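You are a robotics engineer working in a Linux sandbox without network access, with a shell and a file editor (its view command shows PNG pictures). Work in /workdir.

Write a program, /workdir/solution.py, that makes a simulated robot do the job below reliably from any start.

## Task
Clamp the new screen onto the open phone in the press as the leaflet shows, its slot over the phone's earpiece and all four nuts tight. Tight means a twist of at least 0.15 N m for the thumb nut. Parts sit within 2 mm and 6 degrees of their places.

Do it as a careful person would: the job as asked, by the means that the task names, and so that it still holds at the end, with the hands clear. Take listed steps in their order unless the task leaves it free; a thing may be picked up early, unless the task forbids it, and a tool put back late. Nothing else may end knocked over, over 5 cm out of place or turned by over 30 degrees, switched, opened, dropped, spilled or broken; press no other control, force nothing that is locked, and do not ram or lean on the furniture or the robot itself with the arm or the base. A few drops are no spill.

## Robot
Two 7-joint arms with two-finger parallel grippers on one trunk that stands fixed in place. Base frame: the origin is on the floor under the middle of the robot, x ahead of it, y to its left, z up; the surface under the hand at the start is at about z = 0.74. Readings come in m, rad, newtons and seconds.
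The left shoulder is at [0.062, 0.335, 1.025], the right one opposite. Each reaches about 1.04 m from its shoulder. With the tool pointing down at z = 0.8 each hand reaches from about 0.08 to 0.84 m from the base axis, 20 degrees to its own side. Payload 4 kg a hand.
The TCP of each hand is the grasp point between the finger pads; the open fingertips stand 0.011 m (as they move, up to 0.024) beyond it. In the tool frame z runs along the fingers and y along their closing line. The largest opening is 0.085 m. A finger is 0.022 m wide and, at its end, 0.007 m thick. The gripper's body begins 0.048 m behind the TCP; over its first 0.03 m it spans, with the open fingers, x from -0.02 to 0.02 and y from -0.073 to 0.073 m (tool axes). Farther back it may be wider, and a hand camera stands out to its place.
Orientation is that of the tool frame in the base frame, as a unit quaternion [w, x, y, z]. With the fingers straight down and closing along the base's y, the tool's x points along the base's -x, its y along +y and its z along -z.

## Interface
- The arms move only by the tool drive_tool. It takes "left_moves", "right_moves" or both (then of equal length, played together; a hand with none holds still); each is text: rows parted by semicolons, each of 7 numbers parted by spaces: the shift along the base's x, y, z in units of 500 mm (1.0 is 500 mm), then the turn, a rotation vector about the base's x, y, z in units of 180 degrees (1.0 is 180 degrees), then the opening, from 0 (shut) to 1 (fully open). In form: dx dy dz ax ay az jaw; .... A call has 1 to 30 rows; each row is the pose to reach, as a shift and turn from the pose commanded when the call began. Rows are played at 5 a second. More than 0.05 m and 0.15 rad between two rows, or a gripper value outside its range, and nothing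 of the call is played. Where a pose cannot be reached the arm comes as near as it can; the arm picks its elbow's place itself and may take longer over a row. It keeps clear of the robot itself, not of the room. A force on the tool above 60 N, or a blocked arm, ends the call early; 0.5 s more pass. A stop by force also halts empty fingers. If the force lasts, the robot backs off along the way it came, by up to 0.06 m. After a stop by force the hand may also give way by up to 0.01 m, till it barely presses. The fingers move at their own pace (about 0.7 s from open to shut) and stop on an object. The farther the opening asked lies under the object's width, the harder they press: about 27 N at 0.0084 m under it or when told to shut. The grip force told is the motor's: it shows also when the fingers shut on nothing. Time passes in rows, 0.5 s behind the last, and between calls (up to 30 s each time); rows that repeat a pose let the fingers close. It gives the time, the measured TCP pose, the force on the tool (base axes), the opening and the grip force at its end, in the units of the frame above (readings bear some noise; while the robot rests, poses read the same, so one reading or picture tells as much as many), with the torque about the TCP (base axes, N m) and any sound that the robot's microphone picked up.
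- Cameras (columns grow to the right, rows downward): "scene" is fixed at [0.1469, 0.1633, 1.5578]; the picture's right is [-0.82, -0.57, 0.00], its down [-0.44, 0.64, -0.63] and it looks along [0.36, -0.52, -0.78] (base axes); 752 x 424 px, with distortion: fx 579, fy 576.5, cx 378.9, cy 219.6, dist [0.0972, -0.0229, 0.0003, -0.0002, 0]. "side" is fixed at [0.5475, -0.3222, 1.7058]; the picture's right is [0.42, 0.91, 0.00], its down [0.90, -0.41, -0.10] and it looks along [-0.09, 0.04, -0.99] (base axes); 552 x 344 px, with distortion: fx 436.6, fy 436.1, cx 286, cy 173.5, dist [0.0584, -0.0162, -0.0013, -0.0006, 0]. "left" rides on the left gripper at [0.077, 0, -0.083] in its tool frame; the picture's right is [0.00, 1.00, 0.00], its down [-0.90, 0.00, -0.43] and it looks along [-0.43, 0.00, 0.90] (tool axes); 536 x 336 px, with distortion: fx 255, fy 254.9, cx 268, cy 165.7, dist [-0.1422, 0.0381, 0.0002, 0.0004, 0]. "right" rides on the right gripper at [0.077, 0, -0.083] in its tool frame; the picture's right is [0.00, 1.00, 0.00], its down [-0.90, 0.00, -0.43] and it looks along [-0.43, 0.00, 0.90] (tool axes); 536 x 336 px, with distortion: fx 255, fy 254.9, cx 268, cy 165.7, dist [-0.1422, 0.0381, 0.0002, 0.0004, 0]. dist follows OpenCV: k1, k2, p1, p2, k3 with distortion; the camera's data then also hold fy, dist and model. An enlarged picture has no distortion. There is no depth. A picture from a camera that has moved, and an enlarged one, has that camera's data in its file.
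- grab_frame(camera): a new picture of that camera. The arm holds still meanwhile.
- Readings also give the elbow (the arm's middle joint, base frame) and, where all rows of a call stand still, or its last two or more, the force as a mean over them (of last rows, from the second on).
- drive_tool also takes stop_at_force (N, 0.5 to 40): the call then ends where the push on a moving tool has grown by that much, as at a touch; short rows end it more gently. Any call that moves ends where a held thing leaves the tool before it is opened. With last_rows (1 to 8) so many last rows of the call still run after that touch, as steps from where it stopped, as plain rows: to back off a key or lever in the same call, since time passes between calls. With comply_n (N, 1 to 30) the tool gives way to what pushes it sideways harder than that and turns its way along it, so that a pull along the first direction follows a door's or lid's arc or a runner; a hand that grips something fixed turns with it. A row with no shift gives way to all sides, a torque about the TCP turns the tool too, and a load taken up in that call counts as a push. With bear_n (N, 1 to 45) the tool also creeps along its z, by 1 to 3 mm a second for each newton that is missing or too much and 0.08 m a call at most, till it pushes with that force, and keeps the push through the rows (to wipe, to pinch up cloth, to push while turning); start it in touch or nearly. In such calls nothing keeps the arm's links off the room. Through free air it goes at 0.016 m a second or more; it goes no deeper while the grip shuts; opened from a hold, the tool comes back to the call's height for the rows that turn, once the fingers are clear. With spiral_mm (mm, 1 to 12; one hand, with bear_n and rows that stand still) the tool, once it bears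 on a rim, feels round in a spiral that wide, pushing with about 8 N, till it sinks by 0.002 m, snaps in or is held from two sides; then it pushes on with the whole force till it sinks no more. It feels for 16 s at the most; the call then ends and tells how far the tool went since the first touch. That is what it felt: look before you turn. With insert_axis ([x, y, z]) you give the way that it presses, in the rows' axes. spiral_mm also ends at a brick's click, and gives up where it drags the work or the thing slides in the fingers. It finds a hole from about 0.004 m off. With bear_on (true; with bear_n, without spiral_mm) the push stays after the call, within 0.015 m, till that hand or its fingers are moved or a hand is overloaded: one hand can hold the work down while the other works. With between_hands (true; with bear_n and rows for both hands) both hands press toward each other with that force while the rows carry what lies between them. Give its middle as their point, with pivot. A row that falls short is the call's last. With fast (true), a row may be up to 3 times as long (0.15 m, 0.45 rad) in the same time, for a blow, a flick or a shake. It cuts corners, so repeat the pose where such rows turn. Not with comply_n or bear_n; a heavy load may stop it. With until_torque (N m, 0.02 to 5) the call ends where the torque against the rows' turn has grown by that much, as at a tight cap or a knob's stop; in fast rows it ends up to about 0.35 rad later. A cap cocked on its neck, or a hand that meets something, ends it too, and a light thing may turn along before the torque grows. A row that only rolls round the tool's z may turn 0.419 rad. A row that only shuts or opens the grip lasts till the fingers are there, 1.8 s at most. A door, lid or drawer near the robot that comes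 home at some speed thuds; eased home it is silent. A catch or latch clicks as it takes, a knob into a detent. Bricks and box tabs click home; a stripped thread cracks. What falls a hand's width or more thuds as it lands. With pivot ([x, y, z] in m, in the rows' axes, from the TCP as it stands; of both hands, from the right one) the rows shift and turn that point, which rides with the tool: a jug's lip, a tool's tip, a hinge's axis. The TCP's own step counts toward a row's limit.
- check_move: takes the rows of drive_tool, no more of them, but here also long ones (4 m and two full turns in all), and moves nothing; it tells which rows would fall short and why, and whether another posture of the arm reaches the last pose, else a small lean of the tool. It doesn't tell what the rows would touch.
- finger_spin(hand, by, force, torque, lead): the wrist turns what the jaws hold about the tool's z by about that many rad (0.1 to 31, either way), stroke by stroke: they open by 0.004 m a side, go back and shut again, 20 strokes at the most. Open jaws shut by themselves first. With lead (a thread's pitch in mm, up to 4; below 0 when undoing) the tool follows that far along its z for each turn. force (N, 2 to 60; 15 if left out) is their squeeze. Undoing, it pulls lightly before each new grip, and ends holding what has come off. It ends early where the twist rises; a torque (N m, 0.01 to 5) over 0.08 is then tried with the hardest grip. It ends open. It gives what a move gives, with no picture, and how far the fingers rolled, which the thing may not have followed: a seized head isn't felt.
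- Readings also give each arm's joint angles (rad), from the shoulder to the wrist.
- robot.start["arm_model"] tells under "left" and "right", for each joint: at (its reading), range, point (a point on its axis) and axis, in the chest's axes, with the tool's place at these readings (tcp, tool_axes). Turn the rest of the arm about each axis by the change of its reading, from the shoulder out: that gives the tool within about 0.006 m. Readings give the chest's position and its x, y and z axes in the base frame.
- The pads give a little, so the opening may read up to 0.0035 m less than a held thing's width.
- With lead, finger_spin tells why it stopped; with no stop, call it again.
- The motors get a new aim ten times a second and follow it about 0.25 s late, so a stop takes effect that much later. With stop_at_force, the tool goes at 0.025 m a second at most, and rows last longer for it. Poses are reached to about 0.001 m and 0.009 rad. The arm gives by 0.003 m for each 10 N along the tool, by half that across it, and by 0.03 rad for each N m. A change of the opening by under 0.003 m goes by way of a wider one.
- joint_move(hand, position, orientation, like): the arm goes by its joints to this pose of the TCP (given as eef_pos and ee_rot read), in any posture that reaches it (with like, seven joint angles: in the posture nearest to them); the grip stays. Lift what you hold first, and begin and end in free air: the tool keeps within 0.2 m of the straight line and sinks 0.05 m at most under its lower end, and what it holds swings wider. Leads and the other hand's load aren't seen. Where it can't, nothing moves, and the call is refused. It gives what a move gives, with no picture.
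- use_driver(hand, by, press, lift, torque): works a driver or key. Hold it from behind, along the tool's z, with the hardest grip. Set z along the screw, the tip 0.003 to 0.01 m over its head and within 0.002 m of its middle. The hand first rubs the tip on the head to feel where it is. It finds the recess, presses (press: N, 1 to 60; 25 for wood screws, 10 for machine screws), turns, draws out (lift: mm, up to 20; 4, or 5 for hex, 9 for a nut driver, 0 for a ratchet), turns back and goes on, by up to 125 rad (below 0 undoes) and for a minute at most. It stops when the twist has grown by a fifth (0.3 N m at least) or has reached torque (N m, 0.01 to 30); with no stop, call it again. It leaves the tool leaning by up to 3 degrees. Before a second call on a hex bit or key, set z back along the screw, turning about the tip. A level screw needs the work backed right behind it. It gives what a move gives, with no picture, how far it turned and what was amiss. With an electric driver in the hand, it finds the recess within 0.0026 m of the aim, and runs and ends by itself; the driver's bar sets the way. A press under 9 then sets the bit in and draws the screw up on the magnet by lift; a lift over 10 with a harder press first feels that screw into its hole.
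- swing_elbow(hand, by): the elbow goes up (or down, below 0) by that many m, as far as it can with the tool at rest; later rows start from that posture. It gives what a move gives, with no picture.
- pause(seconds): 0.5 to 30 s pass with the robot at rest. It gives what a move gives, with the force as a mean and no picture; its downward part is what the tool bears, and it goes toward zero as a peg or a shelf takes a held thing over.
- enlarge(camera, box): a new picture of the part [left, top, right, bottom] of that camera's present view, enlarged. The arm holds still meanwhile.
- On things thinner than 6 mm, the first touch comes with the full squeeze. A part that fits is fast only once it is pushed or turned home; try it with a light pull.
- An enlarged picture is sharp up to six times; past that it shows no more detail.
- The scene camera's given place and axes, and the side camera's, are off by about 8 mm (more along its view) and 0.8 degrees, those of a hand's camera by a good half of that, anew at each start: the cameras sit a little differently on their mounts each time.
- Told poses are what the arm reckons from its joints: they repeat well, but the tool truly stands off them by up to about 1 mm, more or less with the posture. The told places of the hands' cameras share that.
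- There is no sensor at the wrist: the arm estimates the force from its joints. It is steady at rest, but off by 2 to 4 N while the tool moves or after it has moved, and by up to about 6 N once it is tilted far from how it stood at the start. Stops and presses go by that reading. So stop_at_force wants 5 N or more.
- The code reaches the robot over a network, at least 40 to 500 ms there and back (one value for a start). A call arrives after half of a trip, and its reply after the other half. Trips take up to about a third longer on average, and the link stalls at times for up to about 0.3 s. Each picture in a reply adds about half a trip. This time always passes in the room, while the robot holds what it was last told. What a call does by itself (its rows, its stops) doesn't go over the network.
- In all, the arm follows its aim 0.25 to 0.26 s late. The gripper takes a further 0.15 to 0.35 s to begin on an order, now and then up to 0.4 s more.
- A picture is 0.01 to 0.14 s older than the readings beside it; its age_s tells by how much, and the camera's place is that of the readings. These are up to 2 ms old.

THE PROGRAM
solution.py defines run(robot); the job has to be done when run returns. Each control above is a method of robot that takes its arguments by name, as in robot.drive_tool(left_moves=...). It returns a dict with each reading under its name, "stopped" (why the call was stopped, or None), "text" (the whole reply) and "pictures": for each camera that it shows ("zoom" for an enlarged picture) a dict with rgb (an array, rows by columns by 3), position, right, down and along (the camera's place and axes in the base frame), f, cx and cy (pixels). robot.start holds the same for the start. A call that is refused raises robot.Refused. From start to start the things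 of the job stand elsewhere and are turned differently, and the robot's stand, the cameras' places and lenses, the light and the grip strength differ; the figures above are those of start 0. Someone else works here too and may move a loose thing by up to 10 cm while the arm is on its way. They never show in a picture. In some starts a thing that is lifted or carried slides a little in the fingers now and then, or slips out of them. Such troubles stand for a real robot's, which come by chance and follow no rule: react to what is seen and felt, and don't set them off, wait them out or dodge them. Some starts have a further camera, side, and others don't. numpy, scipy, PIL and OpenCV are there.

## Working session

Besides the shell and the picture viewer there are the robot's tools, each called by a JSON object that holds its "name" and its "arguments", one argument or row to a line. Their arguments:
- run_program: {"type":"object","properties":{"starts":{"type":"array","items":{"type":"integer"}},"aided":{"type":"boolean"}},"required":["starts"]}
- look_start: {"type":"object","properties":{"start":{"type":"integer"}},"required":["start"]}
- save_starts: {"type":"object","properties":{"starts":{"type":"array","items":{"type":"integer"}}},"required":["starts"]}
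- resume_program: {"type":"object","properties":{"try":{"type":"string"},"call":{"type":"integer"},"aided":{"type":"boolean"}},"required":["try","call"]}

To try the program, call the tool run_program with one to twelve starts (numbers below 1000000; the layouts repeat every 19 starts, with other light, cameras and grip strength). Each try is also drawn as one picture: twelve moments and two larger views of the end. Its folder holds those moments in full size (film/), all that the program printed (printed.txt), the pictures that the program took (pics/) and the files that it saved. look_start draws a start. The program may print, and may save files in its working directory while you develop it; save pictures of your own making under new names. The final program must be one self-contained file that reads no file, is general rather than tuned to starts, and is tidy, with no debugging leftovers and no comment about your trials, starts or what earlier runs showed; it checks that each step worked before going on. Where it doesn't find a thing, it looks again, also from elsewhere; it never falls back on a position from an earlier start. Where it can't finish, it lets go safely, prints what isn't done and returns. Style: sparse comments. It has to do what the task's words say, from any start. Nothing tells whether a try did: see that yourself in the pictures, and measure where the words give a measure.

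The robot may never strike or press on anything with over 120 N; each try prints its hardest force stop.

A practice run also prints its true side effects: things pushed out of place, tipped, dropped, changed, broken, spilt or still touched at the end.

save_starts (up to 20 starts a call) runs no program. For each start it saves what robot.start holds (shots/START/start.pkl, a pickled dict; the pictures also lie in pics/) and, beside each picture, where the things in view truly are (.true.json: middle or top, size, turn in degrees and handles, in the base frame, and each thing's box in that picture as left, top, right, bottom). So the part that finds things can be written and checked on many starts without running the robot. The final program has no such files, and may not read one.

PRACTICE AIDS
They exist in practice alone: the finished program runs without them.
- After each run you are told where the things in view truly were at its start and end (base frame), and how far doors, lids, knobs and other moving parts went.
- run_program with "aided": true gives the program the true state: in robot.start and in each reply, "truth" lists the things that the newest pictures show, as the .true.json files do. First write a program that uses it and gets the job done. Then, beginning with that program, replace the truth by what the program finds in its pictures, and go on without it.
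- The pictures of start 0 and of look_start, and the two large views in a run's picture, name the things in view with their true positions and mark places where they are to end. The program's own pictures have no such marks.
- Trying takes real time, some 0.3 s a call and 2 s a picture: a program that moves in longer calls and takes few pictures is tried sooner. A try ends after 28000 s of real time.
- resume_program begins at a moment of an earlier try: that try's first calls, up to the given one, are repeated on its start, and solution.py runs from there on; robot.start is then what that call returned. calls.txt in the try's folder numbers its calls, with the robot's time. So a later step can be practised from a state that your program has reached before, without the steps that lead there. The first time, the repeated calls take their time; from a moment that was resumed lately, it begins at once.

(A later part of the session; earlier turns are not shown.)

```bash
cd /workdir && sed -n 330,560p src/h_job.py; cat w/dev.py w/full.py w/quick.py w/final.py w/resume.py w/x4.py w/x7.py w/x8.py
```

```text
        arm = self.arm
        slack = np.array((12, 12, 4) if kind is SCREEN else (1.5, 1.5, 2)) * MM
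        for turn in (None, 0.0, 1.2):
            self.rise(0.055)
            if turn is None and np.linalg.norm((arm.tool - place)[:2, 3]) > 0.03:
                continue
            if turn is not None and not gaze(arm, place[:3, 3], 0.17, yaw_of(self.bench.frame) + np.pi + turn):
                continue
            view = arm.look(kind.corners(place, 0.012))
            T, agree = refit(kind, view, place if guess is None else guess, (2, 2, 1.5, 0.5, 1, 2))
            off = inv(place) @ T
            log(" seated", agree, off)
            keep(view, kind, T)
            square = tilt_of(off) < 0.04 and abs(yaw_of(off)) < 0.25
            if agree > (0.4 if kind in (BAR, NUT) else 0.62) and square and (np.abs(off[:3, 3]) < slack).all():
                return Part(kind, T, view)
        return None

    def fetch(self, part, place):
        """One go at a part. True if it is then in the hand, fit to be put in its place."""
        part, grasp = self.approach(part, place) or (None, None)
        seen = part and self.inspect(part, grasp)
        if not seen or seen.kind in (HUB_UP, ON_EDGE) and self.tip(seen):
            return False
        if seen.kind is not part.kind or abs((seen.T - part.T)[2, 3]) > 0.004:
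            grasp = self.plan(seen, place)
        turn = np.linalg.norm(rotvec(inv(self.arm.aim) @ seen.T @ grasp[1])) if grasp else np.inf
        if part.distance(seen.T) > 0.004 or turn > 0.55 or (seen.kind is ON_EDGE) != (part.kind is ON_EDGE):
            self.loose.append(seen)
            return False
        return self.pick(seen, grasp) and seen.kind in PARTS

    def install(self, kind, place, entry, floor=0.0):
        """Fetches a part of this kind and puts it in its place, as often as it takes."""
        last = None
        for _ in range(20):
            log("install", kind.name, self.arm.reply["t"])
            if last is not None or not self.known(kind):
                self.search([kind], last)
            if not self.known(kind):
                raise Trouble("the %s is nowhere to be seen" % kind.name)
            part = min(self.known(kind), key=lambda p: (self.misses(p) // 3, self.bench.height(p.T) < kind.rest + 0.008,
                                                        p.kind is kind, (self.plan(p, place) or [np.inf])[0]))
            # A part that was dropped or nudged may have come to lie at its place.
            landed = last is not None and part.distance(place) < (15 if kind is SCREEN else 3) * MM
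            done = landed and self.confirm(kind, place, part.T if kind is SCREEN else None)
            if not done:
                placed = self.fetch(part, place) and self.put(place, entry, floor)
                let_go = placed or self.held is not None and not self.arm.grips
                last = self.arm.tool[:3, 3] * (1, 1, 0) + TABLE * UP if let_go else part.T[:3, 3]
                if not let_go:
                    self.missed.append(part)
                if self.held is not None:
                    self.put_back()
                done = let_go and self.confirm(kind, place)
            if done:
                self.forget(part)
                self.fitted.append(done)
                return done
            self.rise(0.055)
        raise Trouble("the %s could not be put in its place" % kind.name)

    def stand_over(self, x, y, height, yaw, opening):
        """Hovers over a point of the press, leaning only if it must. Gives the pose with the fingertips there."""
        T = self.bench.at(x, y, height + fingertip(opening), yaw) @ DOWN
        T = pose(T[:3, 3], rotvec(self.arm.within_reach(raised(T, 0.005), T[:3, 3], FULL_REACH - 0.001)))
        self.rise()
        self.arm.set_jaw(opening)
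        if not (self.hover(T) or self.rise(0.09) and self.hover(T)):
            raise Trouble("the arm has no way to the press")
        return T

    def probe(self, x, y, expected, opening=0.012):
        """The height over the plate of what the fingertips feel at a point."""
        arm = self.arm
        T = self.stand_over(x, y, expected, np.pi, opening)
        if not arm.go(raised(T, 0.003), 0.005, stop_at_force=6) or arm.feel_down(0.01, 6, 0.8 * MM):
            return arm.tips - self.bench.frame[2, 3]
        return -np.inf

    def seat(self, screen, place):
        """Slides the screen with the fingertips. True once it is felt to lie down inside the phone's rim."""
        arm, top = self.arm, SCREEN_LEVEL + SCREEN.size[2]
        for radius in (0, 1.5 * MM, 2.5 * MM, 1.5 * MM, 3 * MM, None):
            x, y, _ = apply(inv(self.bench.frame), (screen.T + place)[:3, 3] / 2)
            height = self.probe(x, y, top + 0.001, 0.022)
            log(" screen top", height)
            if abs(height - top) < 0.55 * MM and screen.distance(place) < 2 * MM:
                return True
            if radius is None or not -0.001 < height - top < 0.004:
                break
            pressed, error = raised(arm.aim, -0.0025), (place - screen.T)[:3, 3] * (1, 1, 0)
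            centred = flat(*pressed[:3, 3] + error, yaw_of(inv(screen.T) @ place)) @ pose(turn=rotvec(pressed))
            circles = [flat(radius * np.cos(a), radius * np.sin(a), 0) @ centred for a in np.linspace(0, 4 * np.pi, 20)]
            log(" drag", error, radius)
            arm.go(pressed, MM)
            arm.go(pose(unit(error) * MM) @ centred, MM, hold=2)
            if radius:
                arm.drive(circles + [centred] * 2)
            screen = self.confirm(SCREEN, place)
            if screen is None:
                break
        return False

    def take_back(self, part):
        """Counts a part as loose again."""
        self.fitted.remove(part)
        self.loose.append(part)

    def lay_screen(self, phone):
        place = flat(*phone.T[:2, 3], self.bench.frame[2, 3] + SCREEN_LEVEL, yaw_of(phone.T))
        for _ in range(3):
            screen = self.install(SCREEN, place, RIM_LEVEL + 0.0025, RIM_LEVEL)
            if self.seat(screen, place):
                return
            self.take_back(screen)
        raise Trouble("the screen won't lie down in the phone")

    def spin(self, stud, top, angle, **options):
        """Screws a nut down by an angle; its top is at that height. Gives how far it went if the twist stopped it."""
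        arm = self.arm
        yaw = arm.heading(self.bench.at(*stud, 0)[:3, 3]) - yaw_of(self.bench.frame) + np.pi + 1.1
        T = self.stand_over(*stud, top, yaw, NUT.width + 0.008)
        for _ in range(3):
            arm.settle(raised(T, 0.003))
            if not arm.feel_down(0.013, 8, 0.002) or arm.tips - self.bench.frame[2, 3] < top - 0.006:
                break
            arm.go(raised(arm.aim, 0.008))
        else:
            raise Trouble("the fingers won't go round a nut")
        arm.reply = arm.robot.finger_spin(hand=arm.side, by=float(angle), lead=PITCH / MM, **options)
        arm.aim, arm.jaw = arm.tool, arm.opening
        log(" spin", angle, options, arm.reply["stopped"], arm.reply["fingers rolled"], arm.tips - self.bench.frame[2, 3])
        return arm.reply["fingers rolled"] if "twist" in (arm.reply["stopped"] or "") else np.inf

    def run_down(self, stud, bar_top):
        """Screws a nut down till it almost meets the bar, which so stays level. Gives its top's height."""
        top = NUT_LEVEL + NUT.size[2]
        for turn in range(8):
            top = self.probe(*stud, top)
            log(" nut top", top, self.arm.reply["t"])
            gap = top - NUT.size[2] - bar_top
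            if gap < 0.7 * MM or turn > 1 and top > NUT_LEVEL + NUT.size[2] - 0.5 * MM:
                break
            advance = min(2.4 * PITCH, gap - 0.3 * MM)
            self.spin(stud, top, advance / PITCH * 2 * np.pi)
            top -= advance / 2
        return top

    def fasten(self, stud, bar_top):
        """Sets a nut on a stud and runs it down, anew if it doesn't take the thread. Gives its top's height."""
        for _ in range(3):
            nut = self.install(NUT, self.bench.at(*stud, NUT_LEVEL), STUD_TOP)
            top = self.run_down(stud, bar_top) if not QUICK else bar_top + NUT.size[2]
            if abs(top - NUT.size[2] - bar_top) < MM:
                nut.T = self.bench.at(*stud, top - NUT.size[2]) if not QUICK else nut.T
                return top
            if bar_top + NUT.size[2] < top < NUT_LEVEL + NUT.size[2] - MM:
                break
            self.take_back(nut)
        raise Trouble("a nut won't run down its stud")

    def tighten(self, tops):
        """Goes round the nuts until each resists the twist, and again, since one nut shifts the others' load."""
        for repeat in range(3):
            rolls = {}
            for stud in list(tops) * 6:
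                if rolls.get(stud, np.inf) == np.inf:
                    rolls[stud] = self.spin(stud, tops[stud], 2.5, torque=TWIST)
            if max(rolls.values()) == np.inf:
                raise Trouble("a nut won't tighten")
            if repeat and max(rolls.values()) < 0.6:
                break

    def do(self, steps):
        """Works through the leaflet, striking each step off the list once it is checked."""
        bench = self.bench
        self.search(PARTS)
        self.install(PAD, bench.at(0, 0, 0), GUIDE_TOP)
        steps.pop(0)
        phone = self.install(PHONE, bench.at(0, 0, PHONE_LEVEL), GUIDE_TOP)
        steps.pop(0)
        self.lay_screen(phone)
        steps.pop(0)
        bar_tops = {}
        for x in (STUD_X, -STUD_X):
            self.install(BAR, bench.at(x, 0, BAR_LEVEL, np.pi / 2), STUD_TOP, BAR_LEVEL)
            bar_tops[x] = self.probe(x, 0, BAR_LEVEL + BAR.size[2])
            log("bar top", bar_tops[x])
            if abs(bar_tops[x] - BAR_LEVEL - BAR.size[2]) > 1.5 * MM:
                raise Trouble("a bar doesn't lie on the screen")
        steps.pop(0)
        x, y = max(itertools.product((STUD_X, -STUD_X), (STUD_Y, -STUD_Y)),
                   key=lambda stud: self.arm.stretch(bench.at(*stud, 0) @ DOWN))
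        tops = {stud: self.fasten(stud, bar_tops[stud[0]]) for stud in ((x, y), (-x, -y), (x, -y), (-x, y))}
        steps.pop(0)
        self.tighten(tops) if not QUICK else None
        steps.pop(0)

    def leave(self):
        """Sets down whatever the hand holds and takes it clear."""
        if self.held is not None:
            self.put_back()
        self.rise(0.08)
        gaze(self.arm, self.bench.at(-0.06, 0, 0)[:3, 3], 0.3, yaw_of(self.bench.frame) + np.pi)


def run(robot):
    steps = ["pad into the press", "phone onto the pad", "screen into the phone", "bars onto the studs",
             "nuts onto the studs", "nuts tightened"]
    job = None
    try:
        arms = [Arm(robot, side) for side in ("left", "right")]
        bench = Bench(find_press(robot, arms))
        arm, idle = sorted(arms, key=lambda a: np.linalg.norm(a.shoulder - bench.at(0, 0.02, 0)[:3, 3]))
        park(idle, arm, bench)
        arm.bench = bench
        job = Job(arm, bench)
        calibrate(arm, bench)
        job.do(steps)
    except (Trouble, robot.Refused) as trouble:
        log(_tb.format_exc())
        print("Stopped: %s." % trouble)
    try:
        if job is not None:
            job.leave()
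    except robot.Refused as refusal:
        print("The hand could not be taken clear: %s." % refusal)
    print("Not done: %s." % ", ".join(steps) if steps else "The screen is clamped.")


import pickle as _pickle, traceback as _tb, time as _time
def show(T): return '(%.1f %.1f %.1f | %.1f %.1f %.1f)'%(*(T[:3,3]*1000),*np.degrees(Rotation.from_matrix(T[:3,:3]).as_euler('xyz')))
_n=[0]
def log(*a):
    with open('log.txt','a') as f: print('[%d]'%_n[0],*[show(x) if isinstance(x,np.ndarray) and x.shape==(4,4) else round(float(x),4) if isinstance(x,(float,np.floating)) or isinstance(x,np.ndarray) and x.ndim==0 else x for x in a],file=f)
def keep(view,kind,T):
    with open('kept.pkl','ab') as f: _pickle.dump((_n[0],kind.name,T,{k:v for k,v in view.__dict__.items() if k!='smooth'}),f)
class _Spy:
    def __init__(s,r): s.r=r; s.start=r.start; s.Refused=r.Refused
    def __getattr__(s,name):
        def call(**k):
            _n[0]+=1; out=getattr(s.r,name)(**k)
            with open('replies.txt','a') as f: print(_n[0],name,{a:b for a,b in k.items() if 'moves' not in a},'|',out.get('stopped'),'|',out['text'][:600].replace('\n',' / ') if name=='finger_spin' else '',file=f)
            return out
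        return call
_run=run
def run(robot):
    try: _run(_Spy(robot))
    except Exception as e: log(_tb.format_exc()); print('FAILED',repr(e),'at call',_n[0])
    log('cpu',_time.process_time())
QUICK=False
QUICK=True
import re,glob,ast
s=''.join(open(f).read() for f in sorted(glob.glob('/workdir/src/[a-z]_*.py')))
s=re.sub(r'(?m)^ *(log|keep)\(.*\n','',s)
s=re.sub(r' if not QUICK else .*','',s)
ast.parse(s); assert 'QUICK' not in s and '_tb' not in s
open('/workdir/solution.py','w').write(s); L=s.split('\n'); print(len(L),'lines; long:',[i+1 for i,l in enumerate(L) if len(l)>120])

def resume_job(robot, run, side='right'):
    import re
    s=int(run.split('start')[1]); st=_pickle.load(open('/workdir/shots/%d/start.pkl'%(s if s<38 else s%19),'rb'))
    now=dict(robot.start); robot=_Spy(robot); robot.start={**st,**{k:v for k,v in now.items() if k!='pictures'}}
    arm=Arm(robot,side); first=_Spy(robot.r); first.start=st; arm.camera=Arm(first,side).camera
    line=[l for l in open('/workdir/runs/%s/log.txt'%run) if ' mount ' in l][0]; Ts=[]
    for m in re.finditer(r'\(([-\d. ]+)\|([-\d. ]+)\)',line):
        T=np.eye(4); T[:3,3]=np.array(m[1].split(),float)/1000; T[:3,:3]=Rotation.from_euler('xyz',np.array(m[2].split(),float),degrees=True).as_matrix(); Ts.append(T)
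    arm.bench=Bench(flat(*Ts[0][:3,3],yaw_of(Ts[0]))); arm.mount=Ts[1]
    return Job(arm,arm.bench)
def truth(arm,name):
    r=arm.robot.grab_frame(camera='right'); T=r.get('truth'); T=T['things'] if isinstance(T,dict) else T
    return [(np.round(apply(inv(arm.bench.frame),t['centre'])*1000,1).tolist(),t['yaw']) for t in T if t['name'] in name]
def fill(job,nuts):
    b=job.bench; arm=job.arm
    job.fitted=[Part(PAD,b.at(0,0,0)),Part(PHONE,b.at(0,0,PHONE_LEVEL)),Part(SCREEN,b.at(0,0,SCREEN_LEVEL))]+[Part(BAR,b.at(x,0,BAR_LEVEL,np.pi/2)) for x in (STUD_X,-STUD_X)]
    x,y=max(itertools.product((STUD_X,-STUD_X),(STUD_Y,-STUD_Y)),key=lambda stud: arm.stretch(b.at(*stud,0)@DOWN))
    studs=[(x,y),(-x,-y),(x,-y),(-x,y)]
    job.fitted+=[Part(NUT,b.at(*s,0.0252)) for s in studs[:nuts]]
    return studs

def run(robot):
    job=resume_job(robot,'030_start121'); arm=job.arm; b=job.bench
    studs=fill(job,3)
    f=job.fetch
    job.loose=[Part(NUT,b.at(-0.185,0.237,-0.012))]
    def once(part,place):
        job.fetch=f; job.forget(part); job.held=part; return False
    job.fetch=once
    try:
        job.fasten(studs[3],0.025)
    except Trouble as t:
        print('TROUBLE',t)
    job.leave()

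_put=Job.put; _dropped=set(); _rng=[]
def _drop_put(self, place, entry, floor):
    if not _rng: _rng.append(np.random.default_rng(int(abs(self.bench.frame[0,3]+self.bench.frame[1,3])*1e7)))
    rng=_rng[0]; arm=self.arm; kind=self.held.kind; key=len(self.fitted)
    P=best_turn(arm,kind,self.hold,place)
    if key not in _dropped and P is not None:
        _dropped.add(key)
        if rng.random()<0.7:
            f=float(np.clip(rng.uniform(-0.1,1.15),0,1)); A=arm.aim; B=P@inv(self.hold)
            def at(f):
                T=pose(A[:3,3]+(B-A)[:3,3]*f,rotvec(B@inv(A))*f)@pose(turn=rotvec(A)); return T
            if self.hover(at(f)) and arm.grips:
                jaw=arm.jaw; way=unit((B-A)[:3,3]*(1,1,0))*rng.uniform(0,0.012)*(f<1)
                S=arm.aim; rows=[pose(way*k)@S for k in (1,2,3,4)]
                arm.jaw=kind.width+0.003; arm.drive(rows+[rows[-1]]); arm.set_jaw(jaw,2)
                log(' DROP',kind.name,f,inv(self.bench.frame)@arm.tool@self.hold)
    return _put(self, place, entry, floor)
Job.put=_drop_put
```

```bash
cd /workdir && python3 w/final.py && cp solution.py w/sol033.py && cp -r src w/src033 && cat w/lib.py w/pic.py w/st.sh w/sub.py; ls runs | tail -20; ls runs/032_start126 runs/032_start126/pics | head -20
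```

```text
1519 lines; long: []
import sys,pickle,glob,json,time,os; sys.path.insert(0,'/workdir/w')
exec(''.join(open(f).read() for f in sorted(glob.glob('/workdir/src/[a-z]_*.py'))))
from truth import *
from mont import mont
np.set_printoptions(precision=2,suppress=True,linewidth=200)
def toolof(r,h):
    q=r[h+'_ee_rot']; return pose(r[h+'_eef_pos'],Rotation.from_quat([*q[1:],q[0]]).as_rotvec())
def overlay(view,kind,T,k=2,im=None):
    if im is None: im=cv2.resize(view.rgb[:,:,::-1],None,fx=k,fy=k,interpolation=cv2.INTER_CUBIC)
    p,uv,n,ok=find_edges(view,kind,T,0.6*MM); p=p[:,0]; q=view.project(apply(T,p)); r=np.abs(((q-uv)*n).sum(1))/max(1,0.25*MM*view.scale(T[:3,3]))
    for u,o in zip(q,ok&(r<1)): cv2.circle(im,tuple(np.round(((u+.5)*k-.5)*16).astype(int)),14,(0,255,0) if o else (255,0,255),-1,cv2.LINE_AA,4)
    return im
def show(T): return '(%.1f %.1f %.1f | %.1f %.1f %.1f)'%(*(T[:3,3]*1000),*np.degrees(Rotation.from_matrix(T[:3,:3]).as_euler('xyz')))
def mkview(d):
    v=View.__new__(View); v.__dict__.update(d); v.level=colours(v.rgb[::2,::2])[1]; return v
def truth_parts(s):
    K={'press pad':PAD,'open phone':PHONE,'new screen':SCREEN,'pressure bar':BAR,'thumb nut':NUT}
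    out=[]
    for t in things(s):
        if t['name'] in K:
            k=K[t['name']]; c=t['centre']
            out.append((k,flat(c[0],c[1],c[2]-k.size[2]/2,np.radians(t.get('turn',t.get('yaw',0))+(0 if k in(BAR,NUT) else 90)))))
    return out
def log(*a): print(*[show(x) if isinstance(x,np.ndarray) and x.shape==(4,4) else round(float(x),4) if isinstance(x,(float,np.floating)) else x for x in a])
class R: pass
def setup(s):
    r=R(); r.start=pickle.load(open(f'/workdir/shots/{s}/start.pkl','rb'))
    p,yaw=press(s); bench=Bench(flat(*p,yaw))
    arm, idle = sorted([Arm(r,h) for h in ('left','right')], key=lambda a: np.linalg.norm(a.shoulder - bench.at(0, 0.02, 0)[:3, 3])); arm.bench=bench
    return arm,bench
def kept(run):
    out=[]
    with open(f'/workdir/runs/{run}/kept.pkl','rb') as f:
        while True:
            try: n,k,T,d=pickle.load(f)
            except EOFError: break
            out.append((n,{x.name:x for x in PARTS+(PRESS,)}[k],T,mkview(d)))
    return out
def logs(run):
    import re
    out={}
    for l in open(f'/workdir/runs/{run}/log.txt'):
        m=re.match(r'\[(\d+)\] +(low look|hold|seated|press|closed) (.*)',l)
        if m: out[int(m[1])]=(m[2],m[3])
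    return out
def parseT(txt):
    import re
    out=[]
    for m in re.finditer(r'\(([-\d. ]+)\|([-\d. ]+)\)',txt):
        T=np.eye(4); T[:3,3]=np.array(m[1].split(),float)/1000; T[:3,:3]=Rotation.from_euler('xyz',np.array(m[2].split(),float),degrees=True).as_matrix(); out.append(T)
    return out
def benchof(run): return [parseT(v[1])[0] for n,v in logs(run).items() if v[0]=='press' and 'mount' in v[1]][0]
import glob,os,json,cv2,numpy as np,re
def picfile(run,n):
    "picture taken by the n-th call of the program"
    calls=[l.split()[:2] for l in open(f'/workdir/runs/{run}/replies.txt') if re.match(r'\d+ \w+ \{',l)]
    k=[int(a) for a,b in calls if b in('grab_frame','enlarge')].index(n)
    return [f for f in sorted(glob.glob(f'/workdir/runs/{run}/pics/*.png'),key=lambda f:int(os.path.basename(f).split('_')[0])) if not os.path.basename(f).startswith('000')][k]
if __name__=='__main__':
    import sys
    ims=[]
    for a in sys.argv[1:]:
        run,ns=a.split(':')
        for n in ns.split(','):
            im=cv2.resize(cv2.imread(picfile(run,int(n))),(536,336)); cv2.putText(im,f'{run} {n}',(5,18),0,0.55,(255,255,255),2); ims.append(im)
    while len(ims)%3: ims.append(0*ims[0])
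    cv2.imwrite('/workdir/w/a.png',np.vstack([np.hstack(ims[i:i+3]) for i in range(0,len(ims),3)]))
for r in /workdir/runs/$1_start*; do echo "${r##*start} $(cat $r/printed.txt | tr '\n' ' ') $(grep -E "spin 2.5" $r/log.txt | awk '{printf "%s%.1f ", ($0 ~ /twist/ ? "" : "!"), $(NF-1)}')"; done
python3 /workdir/w/sum.py $1 | sed -E 's/ d\([^)]*\)//g; s/ T[-0-9.]+//g; s/ s0.[0-2][0-9]\([^)]*\)/ s0/g'
def sub(p,*pairs):
    s=open('/workdir/src/'+p).read()
    for a,b in pairs:
        assert s.count(a)==1,(p,a,s.count(a))
        s=s.replace(a,b)
    open('/workdir/src/'+p,'w').write(s)
030_start117
030_start118
030_start119
030_start120
030_start121
030_start122
030_start123
031_start121
032_start124
032_start125
032_start126
032_start127
032_start128
032_start129
032_start130
032_start131
032_start132
032_start133
032_start134
032_start135
runs/032_start126:
calls.txt
film
film.png
kept.pkl
log.txt
pics
printed.txt
replies.txt
solution.py

runs/032_start126/pics:
000_left.json
000_left.png
000_right.json
000_right.png
000_scene.json
000_scene.png
000_side.json
000_side.png
```

{"name": "run_program", "arguments": {
  "starts": [136,137]
}}

```text
start 136: the program ran to its end; ended at 1591 s after 533 calls; force stops 0; side effects: none; picture: runs/033_start136/film.png
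truly, at the start (base frame, m): press pad middle [0.454, -0.503, 0.755], turned -91.0 degrees; open phone middle [0.506, -0.221, 0.746], turned -82.0 degrees; new screen middle [0.605, -0.512, 0.754], turned -95.0 degrees; pressure bar middle [0.464, -0.111, 0.748], turned 145.0 degrees; pressure bar middle [0.625, -0.144, 0.748], turned -97.0 degrees; thumb nut middle [0.441, -0.369, 0.749], turned 29.0 degrees; thumb nut middle [0.467, -0.309, 0.749], turned -109.0 degrees; thumb nut middle [0.431, -0.415, 0.749], turned -89.0 degrees; thumb nut middle [0.384, -0.137, 0.749], turned -110.0 degrees; yellow patch lead middle [0.488, -0.025, 0.742]; white patch lead middle [0.489, 0.083, 0.742]; long parts mat middle [0.53, -0.508, 0.747], turned -93.0 degrees; yellow barrel plug middle [0.608, -0.003, 0.745], turned -90.0 degrees; blue patch lead middle [0.488, 0.191, 0.743]; yellow usb plug middle [0.607, -0.047, 0.744], turned -90.0 degrees; white usb plug middle [0.607, 0.061, 0.744], turned -90.0 degrees
truly, at the end (base frame, m): press pad middle [0.57, -0.355, 0.756], turned -90.0 degrees; open phone middle [0.57, -0.355, 0.762], turned -90.0 degrees; new screen middle [0.57, -0.355, 0.766], turned -90.0 degrees; pressure bar middle [0.605, -0.355, 0.773], turned 90.0 degrees; pressure bar middle [0.537, -0.355, 0.773], turned 90.0 degrees; thumb nut middle [0.536, -0.313, 0.786], turned -4.0 degrees; thumb nut middle [0.604, -0.397, 0.786], turned -157.0 degrees; thumb nut middle [0.604, -0.313, 0.786], turned -123.0 degrees; thumb nut middle [0.536, -0.397, 0.786], turned -141.0 degrees; long parts mat middle [0.53, -0.508, 0.747], turned -93.0 degrees; leaflet middle [0.791, -0.293, 0.875], turned -89.0 degrees; yellow usb plug middle [0.607, -0.047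, 0.744], turned -90.0 degrees; yellow patch lead middle [0.488, -0.025, 0.742]; yellow barrel plug middle [0.608, -0.003, 0.745], turned -90.0 degrees; blue patch lead middle [0.488, 0.191, 0.743]
The screen is clamped.

start 137: the program ran to its end; ended at 1483 s after 486 calls; force stops 0; side effects: none; picture: runs/033_start137/film.png
truly, at the start (base frame, m): press pad middle [0.544, -0.41, 0.755], turned -92.0 degrees; open phone middle [0.591, -0.063, 0.746], turned 44.0 degrees; new screen middle [0.696, -0.42, 0.754], turned -96.0 degrees; pressure bar middle [0.69, -0.051, 0.748], turned 79.0 degrees; pressure bar middle [0.757, -0.13, 0.748], turned -96.0 degrees; thumb nut middle [0.548, -0.161, 0.749], turned -164.0 degrees; thumb nut middle [0.591, -0.182, 0.749], turned 96.0 degrees; thumb nut middle [0.528, -0.259, 0.749], turned -44.0 degrees; thumb nut middle [0.499, -0.308, 0.749], turned -69.0 degrees; blue patch lead middle [0.588, 0.291, 0.743]; blue network plug middle [0.709, 0.313, 0.745], turned -90.0 degrees; blue network plug middle [0.709, 0.269, 0.745], turned -90.0 degrees; long parts mat middle [0.62, -0.415, 0.747], turned -94.0 degrees; white patch lead middle [0.589, 0.183, 0.742]; focus bracket middle [0.61, 0.794, 0.764], turned -84.0 degrees; white usb-c plug middle [0.708, 0.205, 0.743], turned -90.0 degrees
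truly, at the end (base frame, m): press pad middle [0.67, -0.255, 0.756], turned -90.0 degrees; open phone middle [0.67, -0.255, 0.762], turned -90.0 degrees; new screen middle [0.671, -0.255, 0.766], turned -90.0 degrees; pressure bar middle [0.704, -0.255, 0.773], turned 90.0 degrees; pressure bar middle [0.636, -0.255, 0.773], turned -90.0 degrees; thumb nut middle [0.704, -0.297, 0.786], turned 152.0 degrees; thumb nut middle [0.636, -0.213, 0.786], turned 133.0 degrees; thumb nut middle [0.636, -0.297, 0.786], turned -53.0 degrees; thumb nut middle [0.704, -0.213, 0.786], turned -100.0 degrees; long parts mat middle [0.62, -0.415, 0.747], turned -94.0 degrees; leaflet middle [0.892, -0.227, 0.875], turned -91.0 degrees; blue patch lead middle [0.588, 0.291, 0.743]; blue network plug middle [0.709, 0.313, 0.745], turned -90.0 degrees; yellow usb plug middle [0.707, 0.053, 0.744], turned -90.0 degrees; yellow patch lead middle [0.588, 0.075, 0.742]; blue network plug middle [0.709, 0.269, 0.745], turned -90.0 degrees
The screen is clamped.
```

```bash
cd /workdir && for s in 126:190 134:202 124:343 127:39 133:37 130:158 129:60 132:141; do r=032_start${s%%:*}; n=${s##*:}; echo "== $r"; awk -v n=$n '{k=substr($1,2,length($1)-2)+0; if (k>=n && k<=n+14) print substr($0,1,170)}' runs/$r/log.txt | head -9; awk -v n=$n '($2=="grab_frame"||$2=="enlarge") && $1>=n && $1<n+40 {printf "%s ", $1}' runs/$r/replies.txt; echo; done
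```

```text
== 032_start126
[190]  DROP bar 0.7893 (39.1 17.6 45.2 | -0.1 -0.1 89.5)
[194]  seated 0.0536 (-1.3 -2.3 -0.6 | -0.0 -1.0 0.9)
[197]  seated 0.0536 (-0.2 -1.3 1.1 | 0.1 -1.4 -0.0)
[199]  seated 0.1071 (-0.4 -0.6 -2.5 | -0.0 -1.0 2.6)
[199] install bar 441.3
[201]   notice bar 1 [0.91, 0.91, 0.91, 0.91, 0.43, 0.36] (32.2 125.8 -12.0 | 0.2 -0.0 89.6)
[201]   notice nut 4 [0.61, 0.61, 0.55, 0.54, 0.54, 0.53] (-68.3 101.1 -11.7 | 0.0 0.2 -0.0) (-162.9 32.3 -11.5 | 0.0 0.2 -0.0) (-138.4 93.4 -11.5 | 0.0 0.2 -0.0) (-32.7 
[203]   notice bar 1 [0.97, 0.97, 0.97, 0.97, 0.46, 0.37] (32.1 126.1 -12.0 | 0.2 -0.0 89.5)
[203]   notice nut 4 [0.55, 0.55, 0.54, 0.52, 0.36, 0.33] (-163.0 32.4 -11.5 | 0.0 0.2 -0.0) (-32.7 249.0 -11.8 | 0.0 0.2 -0.0) (-68.5 101.3 -11.7 | 0.0 0.2 -0.0)
194 197 199 201 203 205 207 209 211 213 215 217 219 221 223 225 227 229 
== 032_start134
[202]  DROP bar 0.7087 (-19.4 36.8 45.8 | -0.1 0.3 -48.7)
[206]  seated 0.0625 (1.0 0.7 -1.9 | 0.0 2.0 -1.0)
[209]  seated 0.0446 (-0.2 0.1 -1.6 | 0.0 0.5 -0.2)
[211]  seated 0.0893 (-0.7 -1.0 0.4 | 0.0 0.5 2.3)
[211] install bar 355.9
[213]   notice bar 0 [0.6, 0.59, 0.58, 0.3, 0.28]
[213]   notice nut 4 [0.81, 0.81, 0.72, 0.72, 0.67, 0.67] (-173.9 6.0 -12.1 | -0.0 -0.0 -0.0) (-91.1 -7.8 -12.0 | -0.0 -0.0 -0.0) (-147.5 92.8 -12.1 | -0.0 -0.0 0.0)
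[215]   notice bar 0 [0.65, 0.65, 0.64, 0.38, 0.35, 0.34]
[215]   notice nut 4 [0.81, 0.81, 0.65, 0.65, 0.55, 0.22] (-174.2 6.0 -12.1 | -0.0 -0.0 -0.0) (-91.4 -7.7 -12.0 | -0.0 -0.0 -0.0) (-164.2 145.7 -12.2 | -0.0 -0.0 0.0)
206 209 211 213 215 217 219 221 223 225 227 229 232 236 238 240 
== 032_start124
[343]  DROP bar 0.2344 (2.3 24.9 56.8 | 3.1 12.5 91.3)
[347]  seated 0.101 (-1.7 -4.2 0.6 | 0.1 -0.2 3.7)
[350]  seated 0.0714 (-0.5 -0.1 4.2 | 0.0 -0.7 -1.4)
[352]  seated 0.125 (-0.5 -1.1 -3.0 | -0.0 -1.0 2.8)
[352] install bar 636.7
[354]   notice bar 0 [0.61, 0.57, 0.57, 0.57, 0.27, 0.27]
[354]   notice nut 4 [0.82, 0.82, 0.7, 0.7, 0.53, 0.51] (-131.1 -50.8 -11.8 | -0.0 0.1 0.0) (-157.9 78.7 -11.9 | -0.0 0.1 0.0) (-41.1 115.3 -12.0 | -0.0 0.1 -0.0) (10.9 1
[356]   notice bar 0 [0.76, 0.74, 0.74, 0.72, 0.26, 0.22]
[356]   notice nut 4 [0.79, 0.79, 0.69, 0.69, 0.62, 0.62] (-131.0 -50.6 -11.8 | -0.0 0.1 -0.0) (10.8 138.3 -12.1 | -0.0 0.1 -0.0) (-41.0 115.6 -12.0 | -0.0 0.1 -0.0) (-15
347 350 352 354 356 358 361 364 366 368 370 372 374 376 378 381 
== 032_start127
[39]  DROP pad 0.5599 (-45.9 -54.3 46.7 | 0.5 0.1 1.3)
[44]  seated 0.0 (0.0 0.0 0.0 | 0.0 0.0 0.0)
[47]  seated 0.0 (0.0 0.0 0.0 | 0.0 0.0 0.0)
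[49]  seated 0.0 (0.0 0.0 0.0 | 0.0 0.0 0.0)
[49] install pad 98.2
[52]   notice pad 0 []
[52]   notice phone 1 [0.6] (-141.5 193.5 -12.2 | 0.1 -0.1 -152.9)
[52]   notice screen 1 [0.92, 0.92] (23.1 -149.4 -0.8 | -0.1 0.0 -0.7)
[52]   notice bar 2 [0.9, 0.9, 0.77, 0.77] (-33.8 121.8 -12.1 | 0.0 0.1 93.2) (47.9 180.9 -12.2 | -0.0 0.1 36.8)
44 47 49 52 54 56 58 60 62 64 66 68 70 72 74 76 78 
== 032_start133
[37]  DROP pad 0.8729 (11.5 13.9 45.9 | -0.1 -0.2 0.7)
[42]  seated 0.0 (0.0 0.0 0.0 | 0.0 0.0 0.0)
[45]  seated 0.0 (0.0 0.0 0.0 | 0.0 0.0 0.0)
[47]  seated 0.0 (0.0 0.0 0.0 | 0.0 0.0 0.0)
[47] install pad 98.7
[50]   notice pad 0 []
[50]   notice phone 1 [0.75, 0.75] (-168.7 58.6 -11.7 | -0.1 -0.1 -95.1)
[50]   notice screen 1 [0.93, 0.93] (16.2 -153.9 -0.9 | -0.0 0.1 1.7)
[50]   notice bar 2 [0.99, 0.99, 0.92, 0.92] (83.7 102.4 -12.3 | 0.1 0.0 97.5) (-32.7 92.8 -12.0 | 0.1 -0.1 175.3)
42 45 47 50 52 54 56 58 60 62 64 66 68 71 74 76 
== 032_start130
[158]  DROP screen 0.7045 (-0.6 0.3 46.5 | -0.1 -0.2 -2.7)
[163]  seated 0.2222 (4.1 -0.9 7.4 | 0.2 2.2 0.3)
[166]  seated 0.0556 (2.7 -2.1 -0.5 | -0.0 -0.1 1.0)
[168]  seated 0.0444 (-1.0 -1.6 -0.4 | 0.0 0.3 0.9)
[168] install screen 280.9
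[170]   notice screen 1 [0.45, 0.45, 0.44, 0.44, 0.05, 0.05] (7.1 -20.7 -1.0 | 0.0 -0.0 -1.4)
[170]   notice bar 2 [0.97, 0.97, 0.91, 0.91] (78.7 163.7 -11.9 | -0.0 -0.0 74.1) (5.5 165.3 -11.9 | -0.0 -0.0 85.6)
[170]   notice nut 4 [0.76, 0.72, 0.72, 0.64, 0.64, 0.57] (73.0 265.1 -15.8 | 0.0 -0.0 -1.7) (-0.5 256.5 -11.9 | 0.0 -0.0 0.0) (-125.1 18.1 -12.0 | 0.0 -0.0 0.0) (-151.0 
163 166 168 170 173 177 179 181 183 185 187 189 191 193 195 197 
== 032_start129
[60]  DROP phone 0.2274 (-48.0 64.4 45.2 | -0.0 -0.0 -1.8)
[64]  seated 0.0 (0.0 0.0 0.0 | 0.0 0.0 0.0)
[67]  seated 0.0 (0.0 0.0 0.0 | 0.0 0.0 0.0)
[69]  seated 0.0 (0.0 0.0 0.0 | 0.0 0.0 0.0)
[69] install phone 126.6
[71]   notice phone 1 [0.43] (-70.1 100.2 -8.3 | 1.1 -5.9 -1.0)
[71]   notice screen 1 [0.94, 0.94] (24.8 -119.7 -0.9 | -0.0 0.1 0.1)
[71]   notice bar 2 [0.81, 0.81, 0.74, 0.74] (51.8 174.1 -12.2 | 0.0 0.1 41.9) (-113.6 17.8 -11.9 | 0.1 0.1 76.4)
[71]   notice nut 4 [0.87, 0.87, 0.82, 0.82, 0.48, 0.48] (-28.0 193.0 -12.1 | -0.0 0.1 -0.0) (-183.9 34.5 -11.8 | -0.0 0.1 0.0) (-5.4 93.9 -12.1 | -0.0 0.1 -0.1)
64 67 69 71 74 86 88 91 94 97 99 
== 032_start132
[141]  DROP screen 0.305 (15.7 -46.0 46.4 | 0.3 0.1 -2.2)
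[146]  seated 0.4333 (0.7 -0.2 5.3 | 0.0 0.9 0.0)
[149]  seated 0.4333 (-0.3 -0.3 6.1 | -0.0 0.9 0.0)
[151]  seated 0.2667 (-1.4 -1.4 1.7 | -0.4 -0.2 1.2)
[151] install screen 295.0
[153]   notice screen 1 [0.94, 0.32, 0.29, 0.26, 0.23] (25.4 -74.2 -4.1 | 10.2 0.9 -1.7)
[153]   notice bar 2 [0.98, 0.98, 0.62, 0.62] (57.7 115.4 -11.9 | -0.0 -0.0 89.8) (-69.8 255.8 -11.8 | 0.0 -0.0 13.1)
[153]   notice nut 4 [0.74, 0.74, 0.73, 0.73, 0.55, 0.52] (-154.3 -27.2 -12.0 | 0.0 -0.0 0.0) (-124.4 27.5 -12.0 | 0.0 -0.0 -0.0) (-120.2 185.6 -11.9 | 0.0 -0.0 0.0) (-12
[155]   notice screen 1 [0.91, 0.73] (26.0 -73.5 -2.4 | 10.9 0.3 -1.5)
146 149 151 153 155 157 159 161 163 165 167 169 171 173 175 177 179 
```

```bash
cd /workdir && python3 w/pic.py 032_start126:201 032_start134:213 032_start124:473 032_start127:52 032_start133:50 032_start130:170 032_start129:74 032_start132:153 032_start124:354
```

```text
(no output)
```

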